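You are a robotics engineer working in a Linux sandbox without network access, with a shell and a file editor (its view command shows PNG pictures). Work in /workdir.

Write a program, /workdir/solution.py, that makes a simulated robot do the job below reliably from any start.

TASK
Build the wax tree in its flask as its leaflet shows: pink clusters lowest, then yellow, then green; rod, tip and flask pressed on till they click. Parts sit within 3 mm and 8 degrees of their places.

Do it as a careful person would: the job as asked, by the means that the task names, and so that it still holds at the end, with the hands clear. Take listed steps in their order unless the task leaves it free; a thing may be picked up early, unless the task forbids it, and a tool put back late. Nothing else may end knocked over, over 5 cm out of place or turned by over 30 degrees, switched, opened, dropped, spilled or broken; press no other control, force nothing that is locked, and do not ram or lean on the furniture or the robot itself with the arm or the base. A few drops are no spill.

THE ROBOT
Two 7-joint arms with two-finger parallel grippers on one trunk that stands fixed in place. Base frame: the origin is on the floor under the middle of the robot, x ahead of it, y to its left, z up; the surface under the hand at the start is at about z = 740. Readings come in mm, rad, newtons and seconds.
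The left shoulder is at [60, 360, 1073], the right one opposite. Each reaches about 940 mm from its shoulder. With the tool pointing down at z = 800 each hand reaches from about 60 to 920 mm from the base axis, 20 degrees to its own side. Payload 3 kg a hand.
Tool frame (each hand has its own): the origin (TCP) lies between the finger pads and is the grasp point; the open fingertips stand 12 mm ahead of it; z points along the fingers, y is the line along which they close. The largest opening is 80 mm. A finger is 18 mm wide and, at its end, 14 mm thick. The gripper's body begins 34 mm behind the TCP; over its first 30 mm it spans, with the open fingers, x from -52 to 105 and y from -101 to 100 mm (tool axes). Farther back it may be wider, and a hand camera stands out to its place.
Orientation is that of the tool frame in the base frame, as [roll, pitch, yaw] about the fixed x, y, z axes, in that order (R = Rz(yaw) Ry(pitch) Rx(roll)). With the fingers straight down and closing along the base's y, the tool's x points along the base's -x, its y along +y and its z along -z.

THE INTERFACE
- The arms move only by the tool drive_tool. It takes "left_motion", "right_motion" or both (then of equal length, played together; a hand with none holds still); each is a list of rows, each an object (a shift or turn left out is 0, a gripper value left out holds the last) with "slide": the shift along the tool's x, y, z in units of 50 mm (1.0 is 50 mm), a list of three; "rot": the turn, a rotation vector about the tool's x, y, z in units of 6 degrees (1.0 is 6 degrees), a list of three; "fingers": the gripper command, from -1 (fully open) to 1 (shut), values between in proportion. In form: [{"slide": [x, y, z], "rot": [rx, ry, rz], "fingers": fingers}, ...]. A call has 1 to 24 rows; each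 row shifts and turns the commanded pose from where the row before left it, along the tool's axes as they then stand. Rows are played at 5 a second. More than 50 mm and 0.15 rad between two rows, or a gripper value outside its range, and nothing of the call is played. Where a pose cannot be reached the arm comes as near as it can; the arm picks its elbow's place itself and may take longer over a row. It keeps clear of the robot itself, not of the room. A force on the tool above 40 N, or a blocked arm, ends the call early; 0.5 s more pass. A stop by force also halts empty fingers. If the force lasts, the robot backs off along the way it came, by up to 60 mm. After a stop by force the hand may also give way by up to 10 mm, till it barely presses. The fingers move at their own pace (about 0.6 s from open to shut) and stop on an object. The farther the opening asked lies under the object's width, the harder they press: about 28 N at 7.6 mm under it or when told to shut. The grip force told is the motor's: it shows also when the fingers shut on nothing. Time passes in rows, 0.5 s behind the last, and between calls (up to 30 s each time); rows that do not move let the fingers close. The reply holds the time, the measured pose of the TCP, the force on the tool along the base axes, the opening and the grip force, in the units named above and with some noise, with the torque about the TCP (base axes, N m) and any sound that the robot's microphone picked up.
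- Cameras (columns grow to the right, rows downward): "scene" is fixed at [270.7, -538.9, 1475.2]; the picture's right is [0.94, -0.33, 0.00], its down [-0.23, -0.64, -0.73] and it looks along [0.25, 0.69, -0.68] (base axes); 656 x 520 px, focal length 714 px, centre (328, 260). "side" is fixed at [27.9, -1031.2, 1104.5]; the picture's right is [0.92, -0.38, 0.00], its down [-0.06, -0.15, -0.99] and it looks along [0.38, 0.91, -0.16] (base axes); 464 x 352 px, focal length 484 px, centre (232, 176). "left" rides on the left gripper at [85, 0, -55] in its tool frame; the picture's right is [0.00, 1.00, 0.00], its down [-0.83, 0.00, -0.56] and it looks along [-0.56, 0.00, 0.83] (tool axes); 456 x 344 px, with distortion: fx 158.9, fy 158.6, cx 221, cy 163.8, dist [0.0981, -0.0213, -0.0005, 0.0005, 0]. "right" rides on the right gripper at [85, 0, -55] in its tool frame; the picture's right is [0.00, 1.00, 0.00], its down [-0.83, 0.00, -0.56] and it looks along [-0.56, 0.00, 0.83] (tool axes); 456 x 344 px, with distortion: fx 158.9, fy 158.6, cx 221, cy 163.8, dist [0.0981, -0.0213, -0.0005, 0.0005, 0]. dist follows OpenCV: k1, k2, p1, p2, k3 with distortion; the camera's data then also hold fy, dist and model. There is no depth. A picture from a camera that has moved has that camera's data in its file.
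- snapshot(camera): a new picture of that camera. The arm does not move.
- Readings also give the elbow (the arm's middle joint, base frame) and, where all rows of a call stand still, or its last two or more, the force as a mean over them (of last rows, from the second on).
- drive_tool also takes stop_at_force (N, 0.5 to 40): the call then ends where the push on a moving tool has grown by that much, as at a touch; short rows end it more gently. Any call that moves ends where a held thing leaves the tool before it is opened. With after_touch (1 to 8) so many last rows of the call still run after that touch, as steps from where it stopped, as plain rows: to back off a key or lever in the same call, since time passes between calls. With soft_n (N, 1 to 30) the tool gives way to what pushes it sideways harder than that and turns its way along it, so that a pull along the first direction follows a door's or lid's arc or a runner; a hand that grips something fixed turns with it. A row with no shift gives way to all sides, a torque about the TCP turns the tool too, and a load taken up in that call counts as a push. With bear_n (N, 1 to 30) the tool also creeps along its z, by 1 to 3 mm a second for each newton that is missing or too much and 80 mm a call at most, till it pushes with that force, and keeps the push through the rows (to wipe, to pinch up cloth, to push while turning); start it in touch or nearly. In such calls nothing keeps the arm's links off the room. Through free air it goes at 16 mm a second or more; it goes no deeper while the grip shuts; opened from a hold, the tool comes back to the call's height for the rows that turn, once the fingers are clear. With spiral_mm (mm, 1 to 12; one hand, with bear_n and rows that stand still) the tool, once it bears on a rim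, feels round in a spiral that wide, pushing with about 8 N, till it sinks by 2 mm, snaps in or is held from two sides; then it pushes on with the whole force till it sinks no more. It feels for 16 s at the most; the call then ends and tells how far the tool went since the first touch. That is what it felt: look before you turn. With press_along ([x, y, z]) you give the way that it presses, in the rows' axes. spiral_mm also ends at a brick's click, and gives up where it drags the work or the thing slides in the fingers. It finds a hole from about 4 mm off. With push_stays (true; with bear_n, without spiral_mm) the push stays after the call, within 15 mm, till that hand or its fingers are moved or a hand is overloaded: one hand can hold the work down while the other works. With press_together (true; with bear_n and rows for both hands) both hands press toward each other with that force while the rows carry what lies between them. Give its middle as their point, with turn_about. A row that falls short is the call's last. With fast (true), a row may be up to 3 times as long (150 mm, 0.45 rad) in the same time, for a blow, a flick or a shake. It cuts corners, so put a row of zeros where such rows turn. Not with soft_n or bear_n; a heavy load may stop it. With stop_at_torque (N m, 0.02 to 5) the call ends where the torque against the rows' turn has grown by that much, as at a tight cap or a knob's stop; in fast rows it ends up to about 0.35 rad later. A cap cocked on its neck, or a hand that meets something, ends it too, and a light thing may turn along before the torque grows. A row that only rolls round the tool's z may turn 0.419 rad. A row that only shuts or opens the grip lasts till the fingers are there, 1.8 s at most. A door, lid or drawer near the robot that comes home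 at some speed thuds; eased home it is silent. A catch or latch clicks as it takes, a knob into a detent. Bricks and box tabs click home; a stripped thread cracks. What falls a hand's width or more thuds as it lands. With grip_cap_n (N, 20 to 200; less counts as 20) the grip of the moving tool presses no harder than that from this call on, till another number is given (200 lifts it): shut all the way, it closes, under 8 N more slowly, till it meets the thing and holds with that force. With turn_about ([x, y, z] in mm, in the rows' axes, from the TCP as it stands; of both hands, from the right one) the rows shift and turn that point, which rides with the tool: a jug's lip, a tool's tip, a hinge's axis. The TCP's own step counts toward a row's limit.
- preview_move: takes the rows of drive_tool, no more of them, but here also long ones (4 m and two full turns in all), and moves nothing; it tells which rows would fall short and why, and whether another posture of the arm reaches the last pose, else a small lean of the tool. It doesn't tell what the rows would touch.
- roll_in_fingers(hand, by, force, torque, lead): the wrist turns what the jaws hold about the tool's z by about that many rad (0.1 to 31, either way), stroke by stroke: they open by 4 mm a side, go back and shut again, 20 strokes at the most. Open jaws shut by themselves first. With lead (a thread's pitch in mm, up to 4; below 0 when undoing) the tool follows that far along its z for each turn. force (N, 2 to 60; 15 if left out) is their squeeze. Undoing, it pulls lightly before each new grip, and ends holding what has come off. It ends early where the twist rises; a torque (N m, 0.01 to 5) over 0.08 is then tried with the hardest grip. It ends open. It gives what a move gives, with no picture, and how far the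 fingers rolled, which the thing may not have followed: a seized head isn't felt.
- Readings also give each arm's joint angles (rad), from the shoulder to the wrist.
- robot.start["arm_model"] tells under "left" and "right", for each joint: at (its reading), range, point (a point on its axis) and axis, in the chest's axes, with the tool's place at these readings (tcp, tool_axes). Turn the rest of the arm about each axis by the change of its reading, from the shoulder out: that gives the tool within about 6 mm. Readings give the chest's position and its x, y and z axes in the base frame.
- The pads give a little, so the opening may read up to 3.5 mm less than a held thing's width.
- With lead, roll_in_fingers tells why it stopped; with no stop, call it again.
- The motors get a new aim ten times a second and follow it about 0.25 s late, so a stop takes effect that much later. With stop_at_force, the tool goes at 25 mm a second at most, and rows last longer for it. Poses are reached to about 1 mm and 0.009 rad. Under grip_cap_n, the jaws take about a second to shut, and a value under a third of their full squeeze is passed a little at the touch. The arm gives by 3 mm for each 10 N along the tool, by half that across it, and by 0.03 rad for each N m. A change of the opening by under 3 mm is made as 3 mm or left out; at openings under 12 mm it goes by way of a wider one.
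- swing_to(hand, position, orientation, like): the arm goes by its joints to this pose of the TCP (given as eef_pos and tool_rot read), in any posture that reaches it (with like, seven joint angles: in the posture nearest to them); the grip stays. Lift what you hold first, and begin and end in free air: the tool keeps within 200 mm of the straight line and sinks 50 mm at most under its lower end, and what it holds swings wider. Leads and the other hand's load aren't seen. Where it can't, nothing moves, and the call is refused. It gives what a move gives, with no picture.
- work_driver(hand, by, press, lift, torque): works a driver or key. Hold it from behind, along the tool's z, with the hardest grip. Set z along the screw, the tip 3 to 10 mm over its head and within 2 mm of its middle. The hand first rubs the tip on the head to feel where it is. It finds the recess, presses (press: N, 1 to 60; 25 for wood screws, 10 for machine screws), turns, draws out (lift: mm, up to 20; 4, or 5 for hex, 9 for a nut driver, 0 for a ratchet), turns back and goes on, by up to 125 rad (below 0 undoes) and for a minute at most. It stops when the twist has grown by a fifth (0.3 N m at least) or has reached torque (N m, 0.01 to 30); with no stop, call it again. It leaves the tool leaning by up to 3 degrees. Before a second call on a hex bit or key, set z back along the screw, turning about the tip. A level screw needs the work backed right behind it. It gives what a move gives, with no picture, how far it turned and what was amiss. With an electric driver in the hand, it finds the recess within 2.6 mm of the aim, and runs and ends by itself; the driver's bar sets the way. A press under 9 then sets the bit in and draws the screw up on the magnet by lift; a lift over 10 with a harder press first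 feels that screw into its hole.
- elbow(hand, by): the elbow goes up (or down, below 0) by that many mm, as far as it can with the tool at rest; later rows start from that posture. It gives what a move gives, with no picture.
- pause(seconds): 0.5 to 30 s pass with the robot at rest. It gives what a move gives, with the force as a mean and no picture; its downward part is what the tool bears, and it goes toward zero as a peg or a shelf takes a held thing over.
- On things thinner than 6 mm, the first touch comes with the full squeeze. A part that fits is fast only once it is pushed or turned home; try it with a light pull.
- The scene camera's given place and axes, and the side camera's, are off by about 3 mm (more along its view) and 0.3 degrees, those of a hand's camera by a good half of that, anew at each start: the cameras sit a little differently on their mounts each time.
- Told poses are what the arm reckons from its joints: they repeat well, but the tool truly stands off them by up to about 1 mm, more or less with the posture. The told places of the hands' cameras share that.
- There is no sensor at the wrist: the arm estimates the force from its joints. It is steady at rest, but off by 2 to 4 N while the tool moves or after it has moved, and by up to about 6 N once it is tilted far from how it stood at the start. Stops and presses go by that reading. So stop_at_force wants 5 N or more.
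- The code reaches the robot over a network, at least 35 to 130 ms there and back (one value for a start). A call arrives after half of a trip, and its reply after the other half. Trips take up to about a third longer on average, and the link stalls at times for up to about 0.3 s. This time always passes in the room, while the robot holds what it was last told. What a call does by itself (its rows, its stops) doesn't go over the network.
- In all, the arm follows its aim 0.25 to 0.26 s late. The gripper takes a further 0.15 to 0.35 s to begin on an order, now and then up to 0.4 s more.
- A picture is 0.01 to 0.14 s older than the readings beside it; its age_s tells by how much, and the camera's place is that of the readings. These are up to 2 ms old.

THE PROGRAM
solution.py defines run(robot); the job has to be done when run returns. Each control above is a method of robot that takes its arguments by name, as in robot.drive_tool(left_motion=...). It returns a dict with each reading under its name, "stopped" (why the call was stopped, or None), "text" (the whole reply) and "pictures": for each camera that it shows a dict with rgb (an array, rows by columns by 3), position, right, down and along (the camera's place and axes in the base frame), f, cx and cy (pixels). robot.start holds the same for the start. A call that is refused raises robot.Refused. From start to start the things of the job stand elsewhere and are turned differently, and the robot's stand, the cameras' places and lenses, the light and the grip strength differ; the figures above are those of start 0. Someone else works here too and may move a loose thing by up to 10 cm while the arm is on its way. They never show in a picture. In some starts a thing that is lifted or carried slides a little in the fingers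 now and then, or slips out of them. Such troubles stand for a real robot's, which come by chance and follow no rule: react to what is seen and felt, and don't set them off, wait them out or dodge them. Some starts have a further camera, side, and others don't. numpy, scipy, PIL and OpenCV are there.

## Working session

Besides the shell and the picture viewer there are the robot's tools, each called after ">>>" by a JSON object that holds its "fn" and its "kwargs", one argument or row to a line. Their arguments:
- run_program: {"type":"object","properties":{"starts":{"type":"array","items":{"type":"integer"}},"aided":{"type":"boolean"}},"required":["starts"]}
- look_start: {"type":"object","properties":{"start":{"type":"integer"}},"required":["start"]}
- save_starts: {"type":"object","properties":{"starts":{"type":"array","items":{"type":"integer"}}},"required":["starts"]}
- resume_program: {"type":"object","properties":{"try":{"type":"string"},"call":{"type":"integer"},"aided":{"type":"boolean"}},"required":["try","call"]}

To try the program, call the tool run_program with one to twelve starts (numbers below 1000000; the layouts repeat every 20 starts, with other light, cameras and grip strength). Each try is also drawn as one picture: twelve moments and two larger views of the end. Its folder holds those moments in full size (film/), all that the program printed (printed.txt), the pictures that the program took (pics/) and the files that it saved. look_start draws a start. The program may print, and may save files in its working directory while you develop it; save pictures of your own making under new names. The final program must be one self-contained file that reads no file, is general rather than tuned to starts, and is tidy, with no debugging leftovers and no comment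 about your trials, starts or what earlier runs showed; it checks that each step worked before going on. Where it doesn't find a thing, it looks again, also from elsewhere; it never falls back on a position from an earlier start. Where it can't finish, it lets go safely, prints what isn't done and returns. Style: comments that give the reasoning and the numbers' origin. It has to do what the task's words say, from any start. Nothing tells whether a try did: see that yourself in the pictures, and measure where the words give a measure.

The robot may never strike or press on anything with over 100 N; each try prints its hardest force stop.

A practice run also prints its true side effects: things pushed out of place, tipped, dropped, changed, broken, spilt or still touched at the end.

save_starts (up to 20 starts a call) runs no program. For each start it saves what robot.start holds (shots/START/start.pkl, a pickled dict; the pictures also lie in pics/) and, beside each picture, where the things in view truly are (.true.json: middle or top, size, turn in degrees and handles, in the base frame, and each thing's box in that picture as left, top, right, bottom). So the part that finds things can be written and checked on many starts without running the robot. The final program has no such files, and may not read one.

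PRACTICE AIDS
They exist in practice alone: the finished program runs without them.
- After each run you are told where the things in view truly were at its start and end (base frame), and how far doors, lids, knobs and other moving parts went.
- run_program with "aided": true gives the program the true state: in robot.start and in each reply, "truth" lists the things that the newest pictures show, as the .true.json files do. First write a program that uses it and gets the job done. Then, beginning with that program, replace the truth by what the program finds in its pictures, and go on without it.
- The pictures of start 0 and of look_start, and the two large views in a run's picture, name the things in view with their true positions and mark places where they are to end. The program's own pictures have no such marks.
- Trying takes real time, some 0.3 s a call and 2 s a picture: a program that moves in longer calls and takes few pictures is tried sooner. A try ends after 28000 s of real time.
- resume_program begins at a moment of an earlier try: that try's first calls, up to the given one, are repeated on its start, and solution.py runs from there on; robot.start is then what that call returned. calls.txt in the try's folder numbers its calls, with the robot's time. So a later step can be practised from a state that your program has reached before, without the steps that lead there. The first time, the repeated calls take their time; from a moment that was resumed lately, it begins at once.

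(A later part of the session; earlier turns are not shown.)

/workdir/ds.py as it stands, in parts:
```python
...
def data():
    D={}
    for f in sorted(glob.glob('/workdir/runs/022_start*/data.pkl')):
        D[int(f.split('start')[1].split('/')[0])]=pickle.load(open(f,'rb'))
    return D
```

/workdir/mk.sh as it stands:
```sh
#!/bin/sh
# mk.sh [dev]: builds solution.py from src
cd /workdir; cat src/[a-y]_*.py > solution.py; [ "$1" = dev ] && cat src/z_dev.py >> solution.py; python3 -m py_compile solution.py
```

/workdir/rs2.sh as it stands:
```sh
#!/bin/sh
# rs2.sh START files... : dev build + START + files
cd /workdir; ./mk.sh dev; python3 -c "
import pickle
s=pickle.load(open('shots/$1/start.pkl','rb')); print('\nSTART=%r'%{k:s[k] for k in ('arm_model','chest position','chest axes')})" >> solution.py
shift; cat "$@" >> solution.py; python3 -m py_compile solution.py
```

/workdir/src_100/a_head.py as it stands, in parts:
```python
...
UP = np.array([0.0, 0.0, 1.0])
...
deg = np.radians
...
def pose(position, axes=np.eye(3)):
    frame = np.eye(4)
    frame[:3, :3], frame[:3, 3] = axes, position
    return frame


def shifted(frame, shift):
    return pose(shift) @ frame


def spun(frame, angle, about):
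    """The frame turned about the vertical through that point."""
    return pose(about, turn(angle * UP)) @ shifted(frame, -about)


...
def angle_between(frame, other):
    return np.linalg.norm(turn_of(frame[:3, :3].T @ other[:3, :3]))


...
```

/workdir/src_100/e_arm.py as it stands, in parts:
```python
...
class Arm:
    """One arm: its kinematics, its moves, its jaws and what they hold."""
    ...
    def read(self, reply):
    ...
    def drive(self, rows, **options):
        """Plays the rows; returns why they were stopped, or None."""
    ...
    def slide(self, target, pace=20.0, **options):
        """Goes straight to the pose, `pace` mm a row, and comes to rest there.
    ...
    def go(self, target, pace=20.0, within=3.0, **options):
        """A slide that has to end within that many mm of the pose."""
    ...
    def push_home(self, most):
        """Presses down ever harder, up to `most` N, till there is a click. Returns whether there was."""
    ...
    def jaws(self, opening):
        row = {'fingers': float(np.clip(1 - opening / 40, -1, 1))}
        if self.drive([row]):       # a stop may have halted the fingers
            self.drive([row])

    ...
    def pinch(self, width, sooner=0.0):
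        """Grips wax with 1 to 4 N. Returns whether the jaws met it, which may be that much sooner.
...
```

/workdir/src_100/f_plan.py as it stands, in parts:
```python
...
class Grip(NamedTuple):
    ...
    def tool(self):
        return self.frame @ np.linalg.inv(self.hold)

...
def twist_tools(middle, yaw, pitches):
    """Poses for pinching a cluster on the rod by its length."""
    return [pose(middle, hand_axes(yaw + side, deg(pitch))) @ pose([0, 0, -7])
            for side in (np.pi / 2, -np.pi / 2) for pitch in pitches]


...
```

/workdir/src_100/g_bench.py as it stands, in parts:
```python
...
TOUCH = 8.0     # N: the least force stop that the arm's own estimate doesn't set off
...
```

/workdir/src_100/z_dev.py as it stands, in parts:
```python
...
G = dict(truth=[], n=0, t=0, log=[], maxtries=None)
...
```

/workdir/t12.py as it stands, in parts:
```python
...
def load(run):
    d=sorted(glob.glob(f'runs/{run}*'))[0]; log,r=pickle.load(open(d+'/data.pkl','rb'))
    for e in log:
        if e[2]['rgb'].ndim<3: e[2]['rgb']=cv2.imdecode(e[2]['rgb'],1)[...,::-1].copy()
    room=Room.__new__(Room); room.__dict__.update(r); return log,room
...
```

>>> {"fn": "resume_program", "kwargs": {
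  "try": "101_start425",
  "call": 863,
  "aided": true
}}

```text
start 425: the program ran to its end; ended at 1333 s after 9 calls; force stops 0; side effects: none; picture: runs/104_start425/film.png
truly, at the start (base frame, mm): sprue base middle [491.0, 181.0, 748.0], turned 155.0 degrees; bead cluster middle [451.0, 296.0, 746.0], turned -87.0 degrees; bead cluster middle [502.0, 516.0, 746.0], turned -168.0 degrees; disc cluster middle [642.0, 327.0, 746.0], turned -126.0 degrees; disc cluster middle [578.0, 24.0, 746.0], turned 143.0 degrees; earring cluster middle [593.0, 258.0, 746.0], turned 18.0 degrees; earring cluster middle [666.0, 175.0, 746.0], turned 47.0 degrees; earring cluster middle [394.0, 157.0, 746.0], turned -30.0 degrees; earring cluster middle [556.0, 325.0, 746.0], turned -177.0 degrees; flask sleeve middle [344.0, 307.0, 757.0], turned 153.0 degrees; sprue rod middle [605.0, 120.0, 805.0], turned -90.0 degrees; wax tip middle [574.0, 175.0, 747.0], turned -119.0 degrees; casting flask middle [415.0, -13.0, 770.0], turned 76.0 degrees; hatch panel middle [590.0, -163.0, 786.0], turned 180.0 degrees; barrel panel middle [590.0, -205.0, 786.0], turned 0.0 degrees; barrel panel middle [590.0, -243.0, 786.0], turned 0.0 degrees
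truly, at the end (base frame, mm): sprue base middle [492.0, 181.0, 748.0], turned 155.0 degrees; bead cluster middle [491.0, 181.0, 766.0], turned -150.0 degrees; bead cluster middle [491.0, 181.0, 776.0], turned 122.0 degrees; disc cluster middle [491.0, 181.0, 787.0], turned -148.0 degrees; disc cluster middle [492.0, 181.0, 798.0], turned -59.0 degrees; earring cluster middle [491.0, 181.0, 832.0], turned 30.0 degrees; earring cluster middle [491.0, 181.0, 843.0], turned 122.0 degrees; earring cluster middle [492.0, 181.0, 821.0], turned 121.0 degrees; earring cluster middle [491.0, 181.0, 810.0], turned 31.0 degrees; flask sleeve middle [344.0, 307.0, 757.0], turned 153.0 degrees; wax tip middle [492.0, 181.0, 857.0], turned -117.0 degrees; casting flask middle [492.0, 181.0, 809.0], turned -120.0 degrees; wax tree leaflet middle [853.0, 159.0, 873.0], turned -91.0 degrees; hatch panel middle [590.0, -163.0, 786.0], turned 180.0 degrees; end plate middle [458.0, -180.0, 753.0], turned -90.0 degrees; barrel panel middle [590.0, -205.0, 786.0], turned 0.0 degrees
start [492.1 181.  856.1] 60.1 [(810.0, -120.0), (821.0, 121.0), (832.0, 30.0), (843.0, 122.0)]
[-2.4, 0.9, 15.8]
[2 1328s] heard: snap
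[-4.0, 1.6, 19.3]
pushed [491.7 181.1 855. ] 60.1 [(809.0, -120.0), (810.0, 31.0), (821.0, 121.0), (832.0, 30.0), (843.0, 122.0)]
pause [491.7 181.1 855. ] 60.1 [(809.0, -120.0), (810.0, 31.0), (821.0, 121.0), (832.0, 30.0), (843.0, 122.0)]
open [492.8 181.  855. ] 79.9 [(809.0, -120.0), (810.0, 31.0), (821.0, 121.0), (832.0, 30.0), (843.0, 122.0)]
[8 1332s]    slide 0 10 [0.0, 0.0, 30.0] [1.6, -0.5, 10.0] 0.0
up [491.2 181.5 875. ] 79.9 [(809.0, -120.0), (810.0, 31.0), (821.0, 121.0), (832.0, 30.0), (843.0, 122.0)]
[9 1332s] cpu 0
```

```bash
cd /workdir && cat > e25.py <<'EOF'

G['all'] = 1
def _run(robot):
    arm = Arm(robot, 'left')
    def T(tag):
        r = robot.snapshot(camera='left')
        print(tag, arm.tool[:3, 3], arm.opening, sorted((t['centre'][2], t['yaw']) for t in r['truth'] if t['name'].startswith(('earring', 'casting'))))
    T('start'); print(robot.start['left_ft_force'], robot.start['left_torque'])
    arm.jaws(80); T('open')
def verdict(): pass
class J: room = None
G['job'] = J
EOF
./rs2.sh 425 e25.py
```

```text
(no output)
```

>>> {"fn": "resume_program", "kwargs": {
  "try": "101_start425",
  "call": 864,
  "aided": true
}}

```text
start 425: the program ran to its end; ended at 1329 s after 3 calls; force stops 0; side effects: none; picture: runs/105_start425/film.png
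truly, at the start (base frame, mm): sprue base middle [491.0, 181.0, 748.0], turned 155.0 degrees; bead cluster middle [451.0, 296.0, 746.0], turned -87.0 degrees; bead cluster middle [502.0, 516.0, 746.0], turned -168.0 degrees; disc cluster middle [642.0, 327.0, 746.0], turned -126.0 degrees; disc cluster middle [578.0, 24.0, 746.0], turned 143.0 degrees; earring cluster middle [593.0, 258.0, 746.0], turned 18.0 degrees; earring cluster middle [666.0, 175.0, 746.0], turned 47.0 degrees; earring cluster middle [394.0, 157.0, 746.0], turned -30.0 degrees; earring cluster middle [556.0, 325.0, 746.0], turned -177.0 degrees; flask sleeve middle [344.0, 307.0, 757.0], turned 153.0 degrees; sprue rod middle [605.0, 120.0, 805.0], turned -90.0 degrees; wax tip middle [574.0, 175.0, 747.0], turned -119.0 degrees; casting flask middle [415.0, -13.0, 770.0], turned 76.0 degrees; hatch panel middle [590.0, -163.0, 786.0], turned 180.0 degrees; barrel panel middle [590.0, -205.0, 786.0], turned 0.0 degrees; barrel panel middle [590.0, -243.0, 786.0], turned 0.0 degrees
truly, at the end (base frame, mm): sprue base middle [492.0, 181.0, 748.0], turned 155.0 degrees; bead cluster middle [491.0, 181.0, 766.0], turned -149.0 degrees; bead cluster middle [491.0, 181.0, 776.0], turned 122.0 degrees; disc cluster middle [491.0, 181.0, 787.0], turned -148.0 degrees; disc cluster middle [492.0, 181.0, 798.0], turned -59.0 degrees; earring cluster middle [491.0, 181.0, 832.0], turned 30.0 degrees; earring cluster middle [492.0, 181.0, 843.0], turned 132.0 degrees; earring cluster middle [492.0, 181.0, 821.0], turned 121.0 degrees; earring cluster middle [491.0, 181.0, 810.0], turned 31.0 degrees; flask sleeve middle [344.0, 307.0, 757.0], turned 153.0 degrees; wax tip middle [492.0, 181.0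, 857.0], turned -117.0 degrees; casting flask middle [492.0, 181.0, 809.0], turned -120.0 degrees; wax tree leaflet middle [853.0, 159.0, 873.0], turned -91.0 degrees; hatch panel middle [590.0, -163.0, 786.0], turned 180.0 degrees; end plate middle [458.0, -180.0, 753.0], turned -90.0 degrees; barrel panel middle [590.0, -205.0, 786.0], turned 0.0 degrees
start [491.8 181.2 855.1] 60.1 [(809.0, -120.0), (810.0, 31.0), (821.0, 121.0), (832.0, 30.0), (843.0, 132.0)]
[-4.2, 3.5, 21.7] [-0.02, 0.22, 0.08]
open [491.7 181.3 855.2] 79.9 [(809.0, -120.0), (810.0, 31.0), (821.0, 121.0), (832.0, 30.0), (843.0, 132.0)]
[3 1329s] cpu 0
```

```bash
cd /workdir
cat > e26.py <<'EOF'

G['tail'] = 3
def _run(robot):
    import os
    rng = np.random.default_rng(int.from_bytes(os.urandom(4), 'big'))
    arm = Arm(robot, 'left')
    def T():
        r = robot.snapshot(camera='left')
        return {round(t['centre'][2]): t['yaw'] for t in r['truth'] if t['name'].startswith('earring')}
    b = T(); r = robot.pause(seconds=0.5 + rng.random()); f0 = np.array(r['left_ft_force']); p0 = arm.tool[:3, 3]
    VARIANT(arm, robot)
    r = robot.pause(seconds=0.5)
    a = T(); print('turns', [a[k] - b[k] for k in sorted(a) if k in b], arm.clicked, np.array(r['left_ft_force']) - f0, arm.tool[:3, 3] - p0)
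def VARIANT(arm, robot): arm.push_home(36)
def verdict(): pass
class J: room = None
G['job'] = J
EOF
./rs2.sh 425 e26.py
```

```text
(no output)
```

>>> {"fn": "resume_program", "kwargs": {
  "try": "101_start425",
  "call": 861,
  "aided": true
}}

```text
start 425: the program ran to its end; ended at 1331 s after 7 calls; force stops 0; side effects: wax flask is still touched; picture: runs/106_start425/film.png
truly, at the start (base frame, mm): sprue base middle [491.0, 181.0, 748.0], turned 155.0 degrees; bead cluster middle [451.0, 296.0, 746.0], turned -87.0 degrees; bead cluster middle [502.0, 516.0, 746.0], turned -168.0 degrees; disc cluster middle [642.0, 327.0, 746.0], turned -126.0 degrees; disc cluster middle [578.0, 24.0, 746.0], turned 143.0 degrees; earring cluster middle [593.0, 258.0, 746.0], turned 18.0 degrees; earring cluster middle [666.0, 175.0, 746.0], turned 47.0 degrees; earring cluster middle [394.0, 157.0, 746.0], turned -30.0 degrees; earring cluster middle [556.0, 325.0, 746.0], turned -177.0 degrees; flask sleeve middle [344.0, 307.0, 757.0], turned 153.0 degrees; sprue rod middle [605.0, 120.0, 805.0], turned -90.0 degrees; wax tip middle [574.0, 175.0, 747.0], turned -119.0 degrees; casting flask middle [415.0, -13.0, 770.0], turned 76.0 degrees; hatch panel middle [590.0, -163.0, 786.0], turned 180.0 degrees; barrel panel middle [590.0, -205.0, 786.0], turned 0.0 degrees; barrel panel middle [590.0, -243.0, 786.0], turned 0.0 degrees
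truly, at the end (base frame, mm): sprue base middle [492.0, 181.0, 748.0], turned 155.0 degrees; bead cluster middle [491.0, 180.0, 766.0], turned -149.0 degrees; bead cluster middle [491.0, 181.0, 776.0], turned 122.0 degrees; disc cluster middle [491.0, 181.0, 787.0], turned -148.0 degrees; disc cluster middle [492.0, 181.0, 798.0], turned -59.0 degrees; earring cluster middle [491.0, 180.0, 832.0], turned 30.0 degrees; earring cluster middle [492.0, 180.0, 843.0], turned 128.0 degrees; earring cluster middle [492.0, 180.0, 821.0], turned 121.0 degrees; earring cluster middle [491.0, 181.0, 810.0], turned 31.0 degrees; flask sleeve middle [344.0, 307.0, 757.0], turned 153.0 degrees; wax tip middle [492.0, 181.0, 857.0], turned -117.0 degrees; casting flask middle [492.0, 181.0, 809.0], turned -120.0 degrees; wax tree leaflet middle [853.0, 159.0, 873.0], turned -91.0 degrees; hatch panel middle [590.0, -163.0, 786.0], turned 180.0 degrees; end plate middle [458.0, -180.0, 753.0], turned -90.0 degrees; barrel panel middle [590.0, -205.0, 786.0], turned 0.0 degrees
turns [0.0, 0.0, 0.0, 6.0] True [-5.   2.9 21.7] [ 0.  -0.4 -1.4]
[7 1331s] cpu 0
```

>>> {"fn": "resume_program", "kwargs": {
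  "try": "101_start425",
  "call": 861,
  "aided": true
}}

```text
start 425: the program ran to its end; ended at 1331 s after 7 calls; force stops 0; side effects: wax flask is still touched; picture: runs/107_start425/film.png
truly, at the start (base frame, mm): sprue base middle [491.0, 181.0, 748.0], turned 155.0 degrees; bead cluster middle [451.0, 296.0, 746.0], turned -87.0 degrees; bead cluster middle [502.0, 516.0, 746.0], turned -168.0 degrees; disc cluster middle [642.0, 327.0, 746.0], turned -126.0 degrees; disc cluster middle [578.0, 24.0, 746.0], turned 143.0 degrees; earring cluster middle [593.0, 258.0, 746.0], turned 18.0 degrees; earring cluster middle [666.0, 175.0, 746.0], turned 47.0 degrees; earring cluster middle [394.0, 157.0, 746.0], turned -30.0 degrees; earring cluster middle [556.0, 325.0, 746.0], turned -177.0 degrees; flask sleeve middle [344.0, 307.0, 757.0], turned 153.0 degrees; sprue rod middle [605.0, 120.0, 805.0], turned -90.0 degrees; wax tip middle [574.0, 175.0, 747.0], turned -119.0 degrees; casting flask middle [415.0, -13.0, 770.0], turned 76.0 degrees; hatch panel middle [590.0, -163.0, 786.0], turned 180.0 degrees; barrel panel middle [590.0, -205.0, 786.0], turned 0.0 degrees; barrel panel middle [590.0, -243.0, 786.0], turned 0.0 degrees
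truly, at the end (base frame, mm): sprue base middle [492.0, 181.0, 748.0], turned 155.0 degrees; bead cluster middle [491.0, 180.0, 766.0], turned -149.0 degrees; bead cluster middle [491.0, 181.0, 776.0], turned 122.0 degrees; disc cluster middle [491.0, 181.0, 787.0], turned -148.0 degrees; disc cluster middle [492.0, 181.0, 798.0], turned -59.0 degrees; earring cluster middle [491.0, 180.0, 832.0], turned 30.0 degrees; earring cluster middle [492.0, 180.0, 843.0], turned 128.0 degrees; earring cluster middle [492.0, 180.0, 821.0], turned 121.0 degrees; earring cluster middle [491.0, 181.0, 810.0], turned 31.0 degrees; flask sleeve middle [344.0, 307.0, 757.0], turned 153.0 degrees; wax tip middle [492.0, 181.0, 857.0], turned -117.0 degrees; casting flask middle [492.0, 181.0, 809.0], turned -120.0 degrees; wax tree leaflet middle [853.0, 159.0, 873.0], turned -91.0 degrees; hatch panel middle [590.0, -163.0, 786.0], turned 180.0 degrees; end plate middle [458.0, -180.0, 753.0], turned -90.0 degrees; barrel panel middle [590.0, -205.0, 786.0], turned 0.0 degrees
turns [0.0, 0.0, 0.0, 5.0] True [-4.3  1.7 19.3] [ 0.  -0.4 -1.4]
[7 1330s] cpu 0
```

>>> {"fn": "resume_program", "kwargs": {
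  "try": "101_start425",
  "call": 861,
  "aided": true
}}

```text
start 425: the program ran to its end; ended at 1330 s after 7 calls; force stops 0; side effects: wax flask is still touched; picture: runs/108_start425/film.png
truly, at the start (base frame, mm): sprue base middle [491.0, 181.0, 748.0], turned 155.0 degrees; bead cluster middle [451.0, 296.0, 746.0], turned -87.0 degrees; bead cluster middle [502.0, 516.0, 746.0], turned -168.0 degrees; disc cluster middle [642.0, 327.0, 746.0], turned -126.0 degrees; disc cluster middle [578.0, 24.0, 746.0], turned 143.0 degrees; earring cluster middle [593.0, 258.0, 746.0], turned 18.0 degrees; earring cluster middle [666.0, 175.0, 746.0], turned 47.0 degrees; earring cluster middle [394.0, 157.0, 746.0], turned -30.0 degrees; earring cluster middle [556.0, 325.0, 746.0], turned -177.0 degrees; flask sleeve middle [344.0, 307.0, 757.0], turned 153.0 degrees; sprue rod middle [605.0, 120.0, 805.0], turned -90.0 degrees; wax tip middle [574.0, 175.0, 747.0], turned -119.0 degrees; casting flask middle [415.0, -13.0, 770.0], turned 76.0 degrees; hatch panel middle [590.0, -163.0, 786.0], turned 180.0 degrees; barrel panel middle [590.0, -205.0, 786.0], turned 0.0 degrees; barrel panel middle [590.0, -243.0, 786.0], turned 0.0 degrees
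truly, at the end (base frame, mm): sprue base middle [492.0, 181.0, 748.0], turned 155.0 degrees; bead cluster middle [491.0, 180.0, 766.0], turned -149.0 degrees; bead cluster middle [491.0, 181.0, 776.0], turned 122.0 degrees; disc cluster middle [491.0, 181.0, 787.0], turned -148.0 degrees; disc cluster middle [492.0, 181.0, 798.0], turned -59.0 degrees; earring cluster middle [491.0, 180.0, 832.0], turned 30.0 degrees; earring cluster middle [492.0, 180.0, 843.0], turned 126.0 degrees; earring cluster middle [492.0, 180.0, 821.0], turned 121.0 degrees; earring cluster middle [491.0, 181.0, 810.0], turned 31.0 degrees; flask sleeve middle [344.0, 307.0, 757.0], turned 153.0 degrees; wax tip middle [492.0, 181.0, 857.0], turned -117.0 degrees; casting flask middle [492.0, 181.0, 809.0], turned -120.0 degrees; wax tree leaflet middle [853.0, 159.0, 873.0], turned -91.0 degrees; hatch panel middle [590.0, -163.0, 786.0], turned 180.0 degrees; end plate middle [458.0, -180.0, 753.0], turned -90.0 degrees; barrel panel middle [590.0, -205.0, 786.0], turned 0.0 degrees
turns [0.0, 0.0, 0.0, 4.0] True [-3.1  1.  19.3] [ 0.  -0.4 -1.4]
[7 1330s] cpu 0
```

>>> {"fn": "resume_program", "kwargs": {
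  "try": "101_start425",
  "call": 861,
  "aided": true
}}

```text
start 425: the program ran to its end; ended at 1330 s after 7 calls; force stops 0; side effects: wax flask is still touched; picture: runs/109_start425/film.png
truly, at the start (base frame, mm): sprue base middle [491.0, 181.0, 748.0], turned 155.0 degrees; bead cluster middle [451.0, 296.0, 746.0], turned -87.0 degrees; bead cluster middle [502.0, 516.0, 746.0], turned -168.0 degrees; disc cluster middle [642.0, 327.0, 746.0], turned -126.0 degrees; disc cluster middle [578.0, 24.0, 746.0], turned 143.0 degrees; earring cluster middle [593.0, 258.0, 746.0], turned 18.0 degrees; earring cluster middle [666.0, 175.0, 746.0], turned 47.0 degrees; earring cluster middle [394.0, 157.0, 746.0], turned -30.0 degrees; earring cluster middle [556.0, 325.0, 746.0], turned -177.0 degrees; flask sleeve middle [344.0, 307.0, 757.0], turned 153.0 degrees; sprue rod middle [605.0, 120.0, 805.0], turned -90.0 degrees; wax tip middle [574.0, 175.0, 747.0], turned -119.0 degrees; casting flask middle [415.0, -13.0, 770.0], turned 76.0 degrees; hatch panel middle [590.0, -163.0, 786.0], turned 180.0 degrees; barrel panel middle [590.0, -205.0, 786.0], turned 0.0 degrees; barrel panel middle [590.0, -243.0, 786.0], turned 0.0 degrees
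truly, at the end (base frame, mm): sprue base middle [492.0, 181.0, 748.0], turned 155.0 degrees; bead cluster middle [491.0, 180.0, 766.0], turned -149.0 degrees; bead cluster middle [491.0, 181.0, 776.0], turned 122.0 degrees; disc cluster middle [491.0, 181.0, 787.0], turned -148.0 degrees; disc cluster middle [492.0, 181.0, 798.0], turned -59.0 degrees; earring cluster middle [491.0, 181.0, 832.0], turned 30.0 degrees; earring cluster middle [492.0, 181.0, 843.0], turned 121.0 degrees; earring cluster middle [492.0, 181.0, 821.0], turned 121.0 degrees; earring cluster middle [491.0, 181.0, 810.0], turned 31.0 degrees; flask sleeve middle [344.0, 307.0, 757.0], turned 153.0 degrees; wax tip middle [492.0, 181.0, 857.0], turned -117.0 degrees; casting flask middle [492.0, 181.0, 809.0], turned -120.0 degrees; wax tree leaflet middle [853.0, 159.0, 873.0], turned -91.0 degrees; hatch panel middle [590.0, -163.0, 786.0], turned 180.0 degrees; end plate middle [458.0, -180.0, 753.0], turned -90.0 degrees; barrel panel middle [590.0, -205.0, 786.0], turned 0.0 degrees
turns [0.0, 0.0, 0.0, -1.0] True [-4.   3.5 23.1] [ 0.  -0.4 -1.4]
[7 1330s] cpu 0
```

>>> {"fn": "resume_program", "kwargs": {
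  "try": "101_start425",
  "call": 861,
  "aided": true
}}

```text
start 425: the program ran to its end; ended at 1330 s after 7 calls; force stops 0; side effects: wax flask is still touched; picture: runs/110_start425/film.png
truly, at the start (base frame, mm): sprue base middle [491.0, 181.0, 748.0], turned 155.0 degrees; bead cluster middle [451.0, 296.0, 746.0], turned -87.0 degrees; bead cluster middle [502.0, 516.0, 746.0], turned -168.0 degrees; disc cluster middle [642.0, 327.0, 746.0], turned -126.0 degrees; disc cluster middle [578.0, 24.0, 746.0], turned 143.0 degrees; earring cluster middle [593.0, 258.0, 746.0], turned 18.0 degrees; earring cluster middle [666.0, 175.0, 746.0], turned 47.0 degrees; earring cluster middle [394.0, 157.0, 746.0], turned -30.0 degrees; earring cluster middle [556.0, 325.0, 746.0], turned -177.0 degrees; flask sleeve middle [344.0, 307.0, 757.0], turned 153.0 degrees; sprue rod middle [605.0, 120.0, 805.0], turned -90.0 degrees; wax tip middle [574.0, 175.0, 747.0], turned -119.0 degrees; casting flask middle [415.0, -13.0, 770.0], turned 76.0 degrees; hatch panel middle [590.0, -163.0, 786.0], turned 180.0 degrees; barrel panel middle [590.0, -205.0, 786.0], turned 0.0 degrees; barrel panel middle [590.0, -243.0, 786.0], turned 0.0 degrees
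truly, at the end (base frame, mm): sprue base middle [492.0, 181.0, 748.0], turned 155.0 degrees; bead cluster middle [491.0, 180.0, 765.0], turned -149.0 degrees; bead cluster middle [491.0, 181.0, 776.0], turned 122.0 degrees; disc cluster middle [491.0, 181.0, 787.0], turned -148.0 degrees; disc cluster middle [492.0, 181.0, 798.0], turned -59.0 degrees; earring cluster middle [491.0, 181.0, 832.0], turned 30.0 degrees; earring cluster middle [491.0, 180.0, 843.0], turned 122.0 degrees; earring cluster middle [492.0, 181.0, 821.0], turned 121.0 degrees; earring cluster middle [491.0, 181.0, 810.0], turned 31.0 degrees; flask sleeve middle [344.0, 307.0, 757.0], turned 153.0 degrees; wax tip middle [492.0, 181.0, 857.0], turned -117.0 degrees; casting flask middle [492.0, 181.0, 809.0], turned -120.0 degrees; wax tree leaflet middle [853.0, 159.0, 873.0], turned -91.0 degrees; hatch panel middle [590.0, -163.0, 786.0], turned 180.0 degrees; end plate middle [458.0, -180.0, 753.0], turned -90.0 degrees; barrel panel middle [590.0, -205.0, 786.0], turned 0.0 degrees
turns [0.0, 0.0, 0.0, 0.0] True [-4.6  2.4 23.1] [ 0.  -0.4 -1.4]
[7 1330s] cpu 0
```

```bash
cd /workdir && cat > e27.py <<'EOF'

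def VARIANT(arm, robot):
    t = arm.tool
    arm.jaws(80); arm.go(shifted(t, 38 * UP), 10); arm.jaws(44)
    arm.go(shifted(t, 34 * UP), within=0.6)
    print(arm.slide(shifted(t, 22 * UP), 2, stop_at_force=TOUCH) is not None, arm.clicked)
    arm.push_home(36)
EOF
./rs2.sh 425 e26.py e27.py
```

```text
(no output)
```

>>> {"fn": "resume_program", "kwargs": {
  "try": "101_start425",
  "call": 861,
  "aided": true
}}

```text
start 425: the program ran to its end; ended at 1339 s after 14 calls; force stops 0; side effects: wax flask is still touched; picture: runs/111_start425/film.png
truly, at the start (base frame, mm): sprue base middle [491.0, 181.0, 748.0], turned 155.0 degrees; bead cluster middle [451.0, 296.0, 746.0], turned -87.0 degrees; bead cluster middle [502.0, 516.0, 746.0], turned -168.0 degrees; disc cluster middle [642.0, 327.0, 746.0], turned -126.0 degrees; disc cluster middle [578.0, 24.0, 746.0], turned 143.0 degrees; earring cluster middle [593.0, 258.0, 746.0], turned 18.0 degrees; earring cluster middle [666.0, 175.0, 746.0], turned 47.0 degrees; earring cluster middle [394.0, 157.0, 746.0], turned -30.0 degrees; earring cluster middle [556.0, 325.0, 746.0], turned -177.0 degrees; flask sleeve middle [344.0, 307.0, 757.0], turned 153.0 degrees; sprue rod middle [605.0, 120.0, 805.0], turned -90.0 degrees; wax tip middle [574.0, 175.0, 747.0], turned -119.0 degrees; casting flask middle [415.0, -13.0, 770.0], turned 76.0 degrees; hatch panel middle [590.0, -163.0, 786.0], turned 180.0 degrees; barrel panel middle [590.0, -205.0, 786.0], turned 0.0 degrees; barrel panel middle [590.0, -243.0, 786.0], turned 0.0 degrees
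truly, at the end (base frame, mm): sprue base middle [492.0, 181.0, 748.0], turned 155.0 degrees; bead cluster middle [491.0, 180.0, 766.0], turned -149.0 degrees; bead cluster middle [491.0, 181.0, 776.0], turned 122.0 degrees; disc cluster middle [491.0, 181.0, 787.0], turned -148.0 degrees; disc cluster middle [492.0, 181.0, 798.0], turned -59.0 degrees; earring cluster middle [491.0, 181.0, 832.0], turned 30.0 degrees; earring cluster middle [491.0, 180.0, 843.0], turned 122.0 degrees; earring cluster middle [492.0, 181.0, 821.0], turned 121.0 degrees; earring cluster middle [491.0, 181.0, 810.0], turned 31.0 degrees; flask sleeve middle [344.0, 307.0, 757.0], turned 153.0 degrees; wax tip middle [492.0, 181.0, 857.0], turned -117.0 degrees; casting flask middle [492.0, 181.0, 809.0], turned -120.0 degrees; wax tree leaflet middle [853.0, 159.0, 873.0], turned -91.0 degrees; hatch panel middle [590.0, -163.0, 786.0], turned 180.0 degrees; end plate middle [458.0, -180.0, 753.0], turned -90.0 degrees; bearing bush middle [358.0, -325.0, 748.0], turned -90.0 degrees
True False
turns [0.0, 0.0, 0.0, 0.0] True [-3.8  3.5 19.6] [ 0.  -0.7 27.2]
[14 1339s] cpu 0
```

>>> {"fn": "resume_program", "kwargs": {
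  "try": "101_start425",
  "call": 861,
  "aided": true
}}

```text
start 425: the program ran to its end; ended at 1339 s after 14 calls; force stops 0; side effects: wax flask is still touched; picture: runs/112_start425/film.png
truly, at the start (base frame, mm): sprue base middle [491.0, 181.0, 748.0], turned 155.0 degrees; bead cluster middle [451.0, 296.0, 746.0], turned -87.0 degrees; bead cluster middle [502.0, 516.0, 746.0], turned -168.0 degrees; disc cluster middle [642.0, 327.0, 746.0], turned -126.0 degrees; disc cluster middle [578.0, 24.0, 746.0], turned 143.0 degrees; earring cluster middle [593.0, 258.0, 746.0], turned 18.0 degrees; earring cluster middle [666.0, 175.0, 746.0], turned 47.0 degrees; earring cluster middle [394.0, 157.0, 746.0], turned -30.0 degrees; earring cluster middle [556.0, 325.0, 746.0], turned -177.0 degrees; flask sleeve middle [344.0, 307.0, 757.0], turned 153.0 degrees; sprue rod middle [605.0, 120.0, 805.0], turned -90.0 degrees; wax tip middle [574.0, 175.0, 747.0], turned -119.0 degrees; casting flask middle [415.0, -13.0, 770.0], turned 76.0 degrees; hatch panel middle [590.0, -163.0, 786.0], turned 180.0 degrees; barrel panel middle [590.0, -205.0, 786.0], turned 0.0 degrees; barrel panel middle [590.0, -243.0, 786.0], turned 0.0 degrees
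truly, at the end (base frame, mm): sprue base middle [492.0, 181.0, 748.0], turned 155.0 degrees; bead cluster middle [491.0, 180.0, 766.0], turned -149.0 degrees; bead cluster middle [491.0, 181.0, 776.0], turned 122.0 degrees; disc cluster middle [491.0, 181.0, 787.0], turned -148.0 degrees; disc cluster middle [492.0, 181.0, 798.0], turned -59.0 degrees; earring cluster middle [491.0, 181.0, 832.0], turned 30.0 degrees; earring cluster middle [491.0, 180.0, 843.0], turned 122.0 degrees; earring cluster middle [492.0, 181.0, 821.0], turned 121.0 degrees; earring cluster middle [491.0, 181.0, 810.0], turned 31.0 degrees; flask sleeve middle [344.0, 307.0, 757.0], turned 153.0 degrees; wax tip middle [492.0, 181.0, 857.0], turned -117.0 degrees; casting flask middle [492.0, 181.0, 809.0], turned -120.0 degrees; wax tree leaflet middle [853.0, 159.0, 873.0], turned -91.0 degrees; hatch panel middle [590.0, -163.0, 786.0], turned 180.0 degrees; end plate middle [458.0, -180.0, 753.0], turned -90.0 degrees; bearing bush middle [358.0, -325.0, 748.0], turned -90.0 degrees
True False
turns [0.0, 0.0, 0.0, 0.0] True [-3.7  3.9 20.3] [ 0.1 -0.8 27.2]
[14 1339s] cpu 0
```

>>> {"fn": "resume_program", "kwargs": {
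  "try": "101_start425",
  "call": 861,
  "aided": true
}}

```text
start 425: the program ran to its end; ended at 1339 s after 14 calls; force stops 0; side effects: wax flask is still touched; picture: runs/113_start425/film.png
truly, at the start (base frame, mm): sprue base middle [491.0, 181.0, 748.0], turned 155.0 degrees; bead cluster middle [451.0, 296.0, 746.0], turned -87.0 degrees; bead cluster middle [502.0, 516.0, 746.0], turned -168.0 degrees; disc cluster middle [642.0, 327.0, 746.0], turned -126.0 degrees; disc cluster middle [578.0, 24.0, 746.0], turned 143.0 degrees; earring cluster middle [593.0, 258.0, 746.0], turned 18.0 degrees; earring cluster middle [666.0, 175.0, 746.0], turned 47.0 degrees; earring cluster middle [394.0, 157.0, 746.0], turned -30.0 degrees; earring cluster middle [556.0, 325.0, 746.0], turned -177.0 degrees; flask sleeve middle [344.0, 307.0, 757.0], turned 153.0 degrees; sprue rod middle [605.0, 120.0, 805.0], turned -90.0 degrees; wax tip middle [574.0, 175.0, 747.0], turned -119.0 degrees; casting flask middle [415.0, -13.0, 770.0], turned 76.0 degrees; hatch panel middle [590.0, -163.0, 786.0], turned 180.0 degrees; barrel panel middle [590.0, -205.0, 786.0], turned 0.0 degrees; barrel panel middle [590.0, -243.0, 786.0], turned 0.0 degrees
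truly, at the end (base frame, mm): sprue base middle [492.0, 181.0, 748.0], turned 155.0 degrees; bead cluster middle [491.0, 180.0, 766.0], turned -149.0 degrees; bead cluster middle [491.0, 181.0, 776.0], turned 122.0 degrees; disc cluster middle [491.0, 181.0, 787.0], turned -148.0 degrees; disc cluster middle [492.0, 181.0, 798.0], turned -59.0 degrees; earring cluster middle [492.0, 181.0, 832.0], turned 30.0 degrees; earring cluster middle [492.0, 181.0, 843.0], turned 116.0 degrees; earring cluster middle [492.0, 181.0, 821.0], turned 121.0 degrees; earring cluster middle [491.0, 181.0, 810.0], turned 31.0 degrees; flask sleeve middle [344.0, 307.0, 757.0], turned 153.0 degrees; wax tip middle [492.0, 181.0, 857.0], turned -117.0 degrees; casting flask middle [492.0, 181.0, 809.0], turned -120.0 degrees; wax tree leaflet middle [853.0, 159.0, 873.0], turned -91.0 degrees; hatch panel middle [590.0, -163.0, 786.0], turned 180.0 degrees; end plate middle [458.0, -180.0, 753.0], turned -90.0 degrees; bearing bush middle [358.0, -325.0, 748.0], turned -90.0 degrees
True False
turns [0.0, 0.0, 0.0, -6.0] True [-3.6  4.5 21.8] [-0.2 -0.4 27.3]
[14 1338s] cpu 0
```

>>> {"fn": "resume_program", "kwargs": {
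  "try": "101_start425",
  "call": 861,
  "aided": true
}}

```text
start 425: the program ran to its end; ended at 1337 s after 13 calls; force stops 0; side effects: wax flask is still touched; picture: runs/114_start425/film.png
truly, at the start (base frame, mm): sprue base middle [491.0, 181.0, 748.0], turned 155.0 degrees; bead cluster middle [451.0, 296.0, 746.0], turned -87.0 degrees; bead cluster middle [502.0, 516.0, 746.0], turned -168.0 degrees; disc cluster middle [642.0, 327.0, 746.0], turned -126.0 degrees; disc cluster middle [578.0, 24.0, 746.0], turned 143.0 degrees; earring cluster middle [593.0, 258.0, 746.0], turned 18.0 degrees; earring cluster middle [666.0, 175.0, 746.0], turned 47.0 degrees; earring cluster middle [394.0, 157.0, 746.0], turned -30.0 degrees; earring cluster middle [556.0, 325.0, 746.0], turned -177.0 degrees; flask sleeve middle [344.0, 307.0, 757.0], turned 153.0 degrees; sprue rod middle [605.0, 120.0, 805.0], turned -90.0 degrees; wax tip middle [574.0, 175.0, 747.0], turned -119.0 degrees; casting flask middle [415.0, -13.0, 770.0], turned 76.0 degrees; hatch panel middle [590.0, -163.0, 786.0], turned 180.0 degrees; barrel panel middle [590.0, -205.0, 786.0], turned 0.0 degrees; barrel panel middle [590.0, -243.0, 786.0], turned 0.0 degrees
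truly, at the end (base frame, mm): sprue base middle [492.0, 181.0, 748.0], turned 155.0 degrees; bead cluster middle [491.0, 181.0, 766.0], turned -149.0 degrees; bead cluster middle [491.0, 181.0, 776.0], turned 122.0 degrees; disc cluster middle [491.0, 181.0, 787.0], turned -148.0 degrees; disc cluster middle [492.0, 181.0, 798.0], turned -59.0 degrees; earring cluster middle [491.0, 181.0, 832.0], turned 31.0 degrees; earring cluster middle [492.0, 181.0, 843.0], turned 126.0 degrees; earring cluster middle [492.0, 181.0, 821.0], turned 122.0 degrees; earring cluster middle [491.0, 181.0, 810.0], turned 31.0 degrees; flask sleeve middle [344.0, 307.0, 757.0], turned 153.0 degrees; wax tip middle [492.0, 181.0, 857.0], turned -117.0 degrees; casting flask middle [492.0, 181.0, 809.0], turned -120.0 degrees; wax tree leaflet middle [853.0, 159.0, 873.0], turned -91.0 degrees; hatch panel middle [590.0, -163.0, 786.0], turned 180.0 degrees; end plate middle [458.0, -180.0, 753.0], turned -90.0 degrees; bearing bush middle [358.0, -325.0, 748.0], turned -90.0 degrees
True False
turns [0.0, 1.0, 1.0, 4.0] True [-1.6  2.1 20.3] [ 0.6  0.1 27.2]
[13 1337s] cpu 0
```

```bash
cd /workdir && cat > t63.py <<'EOF'
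import pickle,glob,numpy as np,os,re,collections
rows=[]
for d in sorted(glob.glob('runs/*_start*')):
    if int(d[5:8])<44 or not os.path.exists(d+'/data.pkl') or not os.path.exists(d+'/log.txt'): continue
    txt=open(d+'/log.txt').read()
    m=re.findall(r'\[(\d+) \d+s\] PUSH True calls (\d+) .*\n.*RELEASE flask built tcp \[(.*)\] grip \S+ (\S+)',txt)
    if not m: continue
    c,calls,tcp,grip=int(m[-1][0]),int(m[-1][1]),np.array(m[-1][2].split(),float),float(m[-1][3])
    st=re.findall(r'\[%d \d+s\] STOP[^\[]*\[([^\]]*)\]'%(c-calls),txt)
    sp=re.findall(r'spiral at %d \[([^\]]*)\]'%(c-calls),txt)
    z0=float((sp or st or ['0,0,0'])[0].split(',')[2])
    tip=re.findall(r'RELEASE tip built tcp \[(.*)\] grip',txt)
    try: log,_=pickle.load(open(d+'/data.pkl','rb'))
    except Exception: continue
    b,a,tt={}, {},None
    for e in log:
        for t in e[7]:
            if 'cluster' in t['name'] and 760<t['centre'][2]<848:
                k=round((t['centre'][2]-765.5)/11)
                if e[0]<c-4: b[k]=t['yaw']
                elif e[0]>c: a.setdefault(k,t['yaw'])
            if t['name']=='wax tip' and e[0]<c: tt=(t['foot_top_z'][0],t['tilt'])
    if 7 in a and 7 in b:
        ch={k:int((a[k]-b[k]+90)%180-90) for k in sorted(a) if k in b}
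        rows.append((d[5:],calls,bool(sp),round(z0-tcp[2],1),abs(ch[7]-np.median(list(ch.values()))),tt,grip))
g=collections.defaultdict(list)
for r in rows: g[r[1],r[2]].append(r)
for k in sorted(g): print(k,len(g[k]),'drop',np.percentile([r[3] for r in g[k]],[0,50,100]),'turns',[r[4].round().item() for r in g[k] if r[4]>=1])
for r in rows:
    if r[4]>=2: print(r)
print(collections.Counter(r[5] for r in rows))
EOF
python3 t63.py
```

```text
(0, True) 2 drop [0. 0. 0.] turns []
(2, False) 1 drop [1.4 1.4 1.4] turns [1.0]
(2, True) 3 drop [1.  1.3 1.4] turns [2.0]
(3, False) 44 drop [0.6 1.3 1.7] turns [1.0, 1.0, 1.0, 1.0, 1.0, 1.0, 1.0, 9.0, 10.0, 1.0]
(3, True) 27 drop [0.7 1.3 1.9] turns [2.0, 1.0, 1.0, 1.0]
(4, False) 11 drop [1.3 1.5 4.9] turns [3.0, 1.0]
(4, True) 1 drop [0.8 0.8 0.8] turns []
(5, True) 1 drop [1.6 1.6 1.6] turns []
('053_start348', 4, False, np.float64(1.5), np.float64(3.0), (849.0, 0), 36.5)
('100_start413', 2, True, np.float64(1.0), np.float64(2.0), (849.0, 0), 42.0)
('101_start424', 3, False, np.float64(1.3), np.float64(9.0), (849.0, 0), 35.0)
('101_start425', 3, False, np.float64(1.0), np.float64(10.0), (849.0, 0), 27.4)
Counter({(849.0, 0): 80, (850.0, 0): 5, (849.0, 1): 4, (850.0, 1): 1})
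```

```bash
cd /workdir && cat > t64.py <<'EOF'
exec(open('t63.py').read().split("g=collections")[0].replace(",tt,grip))",",abs((b[7]-b[6])%180-90),off,'TWIST 7' in txt))").replace("    if 7 in a and 7 in b:","""    D=[]
    for e in log:
        T=[t for t in e[7] if t['name']=='wax tip' and 855<t['centre'][2]<860]; C=[t for t in e[7] if 'cluster' in t['name'] and 840<t['centre'][2]<846]
        if T and C and e[0]<c-4: D.append(np.subtract(C[0]['centre'],T[0]['centre'])[:2])
    off=round(float(np.linalg.norm(np.mean(D,0))),1) if D else -1
    if 7 in a and 7 in b:"""))
for col in (5,6,7):
    g=collections.defaultdict(list)
    for r in rows: g[round(r[col]) if col==6 else r[col]].append(r)
    for k in sorted(g): print(col,k,len(g[k]),[int(r[4].round()) for r in g[k] if r[4]>=1])
EOF
python3 t64.py
```

```text
5 0.0 35 [1, 1, 1, 1, 1]
5 1.0 32 [2, 1, 1, 1]
5 2.0 19 [1, 1, 3, 1, 1, 9, 10]
5 3.0 3 [2, 1]
5 4.0 1 []
6 0 61 [1, 1, 1, 1, 3, 1, 1, 1, 1, 9, 1]
6 1 29 [2, 1, 1, 1, 1, 2, 10]
7 False 62 [2, 1, 1, 1, 1, 1, 1, 1, 2, 1, 9, 10, 1]
7 True 28 [1, 1, 3, 1, 1]
```

```bash
cd /workdir && cat > t65.py <<'EOF'
import pickle,glob,numpy as np,os,re,collections
g=collections.defaultdict(list)
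for d in sorted(glob.glob('runs/*_start*')):
    if int(d[5:8])<40 or not os.path.exists(d+'/data.pkl') or not os.path.exists(d+'/log.txt'): continue
    m=re.findall(r'\[(\d+) \d+s\] RELEASE tip built',open(d+'/log.txt').read())
    if not m: continue
    c=int(m[-1])
    try: log,_=pickle.load(open(d+'/data.pkl','rb'))
    except Exception: continue
    b,a={},{}
    for e in log:
        for t in e[7]:
            if 'cluster' in t['name'] and 760<t['centre'][2]<848:
                k=round((t['centre'][2]-765.5)/11)
                if e[0]<c-1: b[k]=t['yaw']
                elif e[0]>c: a.setdefault(k,t['yaw'])
    if all(k in a and k in b for k in (6,7)):
        o=(b[7]-b[6])%180-90; n=(a[7]-a[6])%180-90
        g[abs(o)].append(int((n-o)*(np.sign(o) or 1)))
for k in sorted(g): print(k,len(g[k]),[v for v in g[k] if abs(v)>=2])
EOF
python3 t65.py
```

```text
0.0 27 [-2, -4]
1.0 33 []
2.0 21 [16]
3.0 6 [2, 2]
4.0 4 [-9]
```

```bash
cd /workdir && cat > e28.py <<'EOF'

G['tail'] = 2
def _run(robot):
    import os
    rng = np.random.default_rng(int.from_bytes(os.urandom(4), 'big'))
    arm = Arm(robot, 'left'); over = arm.tool; want = rng.choice(OFFSETS)
    def T():
        r = robot.snapshot(camera='left')
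        return {round((t['centre'][2] - 765.5) / 11): t['yaw'] for t in r['truth'] if t['name'].startswith('earring')}
    robot.pause(seconds=0.5 + rng.random()); b = T()
    park = shifted(over, [0, -190, 0]); arm.go(park, 15); low = pose([*park[:2, 3], 850.5], park[:3, :3])
    arm.go(shifted(low, 10 * UP), within=0.5); arm.slide(shifted(low, -4 * UP), 2, stop_at_force=6); low = arm.tool
    arm.jaws(80); arm.go(park); arm.go(over)
    middle = np.array([491.6, 181, 842.0])
    for i in range(3):
        o = (b[7] - b[6]) % 180 - 90
        if i and o == want: break
        tool = min(twist_tools(middle, deg(b[7]), (0,)), key=lambda t: angle_between(t, over))
        arm.go(shifted(tool, 60 * UP)); arm.jaws(56); arm.go(shifted(tool, 15 * UP), within=0.8); arm.go(tool, 8, within=0.6)
        if arm.pinch(46.8):
            lifted = shifted(arm.tool, 0.6 * UP)
            for aim in (lifted, lifted, spun(lifted, deg(want - o), middle)): arm.slide(aim, stop_at_force=TOUCH)
        arm.jaws(57); arm.go(shifted(arm.tool, 60 * UP), 10); b = T()
    arm.go(over); arm.jaws(80); arm.go(park); arm.go(low, within=0.5); arm.jaws(0); arm.go(park, 15); arm.go(over, 15, within=0.5)
    seat = pose([491.4, 181.4, 856], over[:3, :3])
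    arm.go(shifted(seat, 19 * UP), within=0.5, stop_at_force=TOUCH); arm.slide(shifted(seat, -8 * UP), 2, stop_at_force=TOUCH)
    sp = arm.tool[2, 3] > 860.5
    if sp: arm.drive([{}] * 3, bear_n=10, spiral_mm=3)
    b = T(); arm.push_home(36); a = T()
    print('offset', (b[7] - b[6]) % 180 - 90, 'turns', [a[k] - b[k] for k in sorted(a) if k in b], arm.clicked, sp, i)
def verdict(): pass
class J: room = None
G['job'] = J
EOF
echo "OFFSETS = [2, 3, -2, -3]" > e29.py; ./rs2.sh 425 e28.py e29.py
```

```text
(no output)
```

>>> {"fn": "resume_program", "kwargs": {
  "try": "101_start425",
  "call": 859,
  "aided": true
}}

```text
start 425: the program ran to its end; ended at 1386 s after 43 calls; force stops 0; side effects: wax flask is still touched; picture: runs/115_start425/film.png
truly, at the start (base frame, mm): sprue base middle [491.0, 181.0, 748.0], turned 155.0 degrees; bead cluster middle [451.0, 296.0, 746.0], turned -87.0 degrees; bead cluster middle [502.0, 516.0, 746.0], turned -168.0 degrees; disc cluster middle [642.0, 327.0, 746.0], turned -126.0 degrees; disc cluster middle [578.0, 24.0, 746.0], turned 143.0 degrees; earring cluster middle [593.0, 258.0, 746.0], turned 18.0 degrees; earring cluster middle [666.0, 175.0, 746.0], turned 47.0 degrees; earring cluster middle [394.0, 157.0, 746.0], turned -30.0 degrees; earring cluster middle [556.0, 325.0, 746.0], turned -177.0 degrees; flask sleeve middle [344.0, 307.0, 757.0], turned 153.0 degrees; sprue rod middle [605.0, 120.0, 805.0], turned -90.0 degrees; wax tip middle [574.0, 175.0, 747.0], turned -119.0 degrees; casting flask middle [415.0, -13.0, 770.0], turned 76.0 degrees; hatch panel middle [590.0, -163.0, 786.0], turned 180.0 degrees; barrel panel middle [590.0, -205.0, 786.0], turned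 0.0 degrees; barrel panel middle [590.0, -243.0, 786.0], turned 0.0 degrees
truly, at the end (base frame, mm): sprue base middle [492.0, 181.0, 748.0], turned 155.0 degrees; bead cluster middle [491.0, 180.0, 766.0], turned -149.0 degrees; bead cluster middle [492.0, 181.0, 776.0], turned 122.0 degrees; disc cluster middle [492.0, 181.0, 787.0], turned -148.0 degrees; disc cluster middle [492.0, 181.0, 798.0], turned -59.0 degrees; earring cluster middle [491.0, 181.0, 832.0], turned 30.0 degrees; earring cluster middle [491.0, 180.0, 843.0], turned 122.0 degrees; earring cluster middle [492.0, 180.0, 821.0], turned 121.0 degrees; earring cluster middle [492.0, 181.0, 810.0], turned 31.0 degrees; flask sleeve middle [344.0, 307.0, 757.0], turned 153.0 degrees; sprue rod middle [492.0, 181.0, 802.0], turned -90.0 degrees; wax tip middle [492.0, 181.0, 857.0], turned -117.0 degrees; casting flask middle [492.0, 181.0, 809.0], turned -120.0 degrees; wax tree leaflet middle [853.0, 159.0, 873.0], turned -91.0 degrees; hatch panel middle [590.0, -163.0, 786.0], turned 180.0 degrees; end plate middle [458.0, -180.0, 753.0], turned -90.0 degrees
offset 2.0 turns [0.0, 0.0, 0.0, 0.0] True False 1
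[43 1386s] cpu 0
```

>>> {"fn": "resume_program", "kwargs": {
  "try": "101_start425",
  "call": 859,
  "aided": true
}}

```text
start 425: the program ran to its end; ended at 1346 s after 21 calls; force stops 0; side effects: none; picture: runs/116_start425/film.png
truly, at the start (base frame, mm): sprue base middle [491.0, 181.0, 748.0], turned 155.0 degrees; bead cluster middle [451.0, 296.0, 746.0], turned -87.0 degrees; bead cluster middle [502.0, 516.0, 746.0], turned -168.0 degrees; disc cluster middle [642.0, 327.0, 746.0], turned -126.0 degrees; disc cluster middle [578.0, 24.0, 746.0], turned 143.0 degrees; earring cluster middle [593.0, 258.0, 746.0], turned 18.0 degrees; earring cluster middle [666.0, 175.0, 746.0], turned 47.0 degrees; earring cluster middle [394.0, 157.0, 746.0], turned -30.0 degrees; earring cluster middle [556.0, 325.0, 746.0], turned -177.0 degrees; flask sleeve middle [344.0, 307.0, 757.0], turned 153.0 degrees; sprue rod middle [605.0, 120.0, 805.0], turned -90.0 degrees; wax tip middle [574.0, 175.0, 747.0], turned -119.0 degrees; casting flask middle [415.0, -13.0, 770.0], turned 76.0 degrees; hatch panel middle [590.0, -163.0, 786.0], turned 180.0 degrees; barrel panel middle [590.0, -205.0, 786.0], turned 0.0 degrees; barrel panel middle [590.0, -243.0, 786.0], turned 0.0 degrees
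truly, at the end (base frame, mm): 
KeyError: 7

[21 1345s] cpu 0
```

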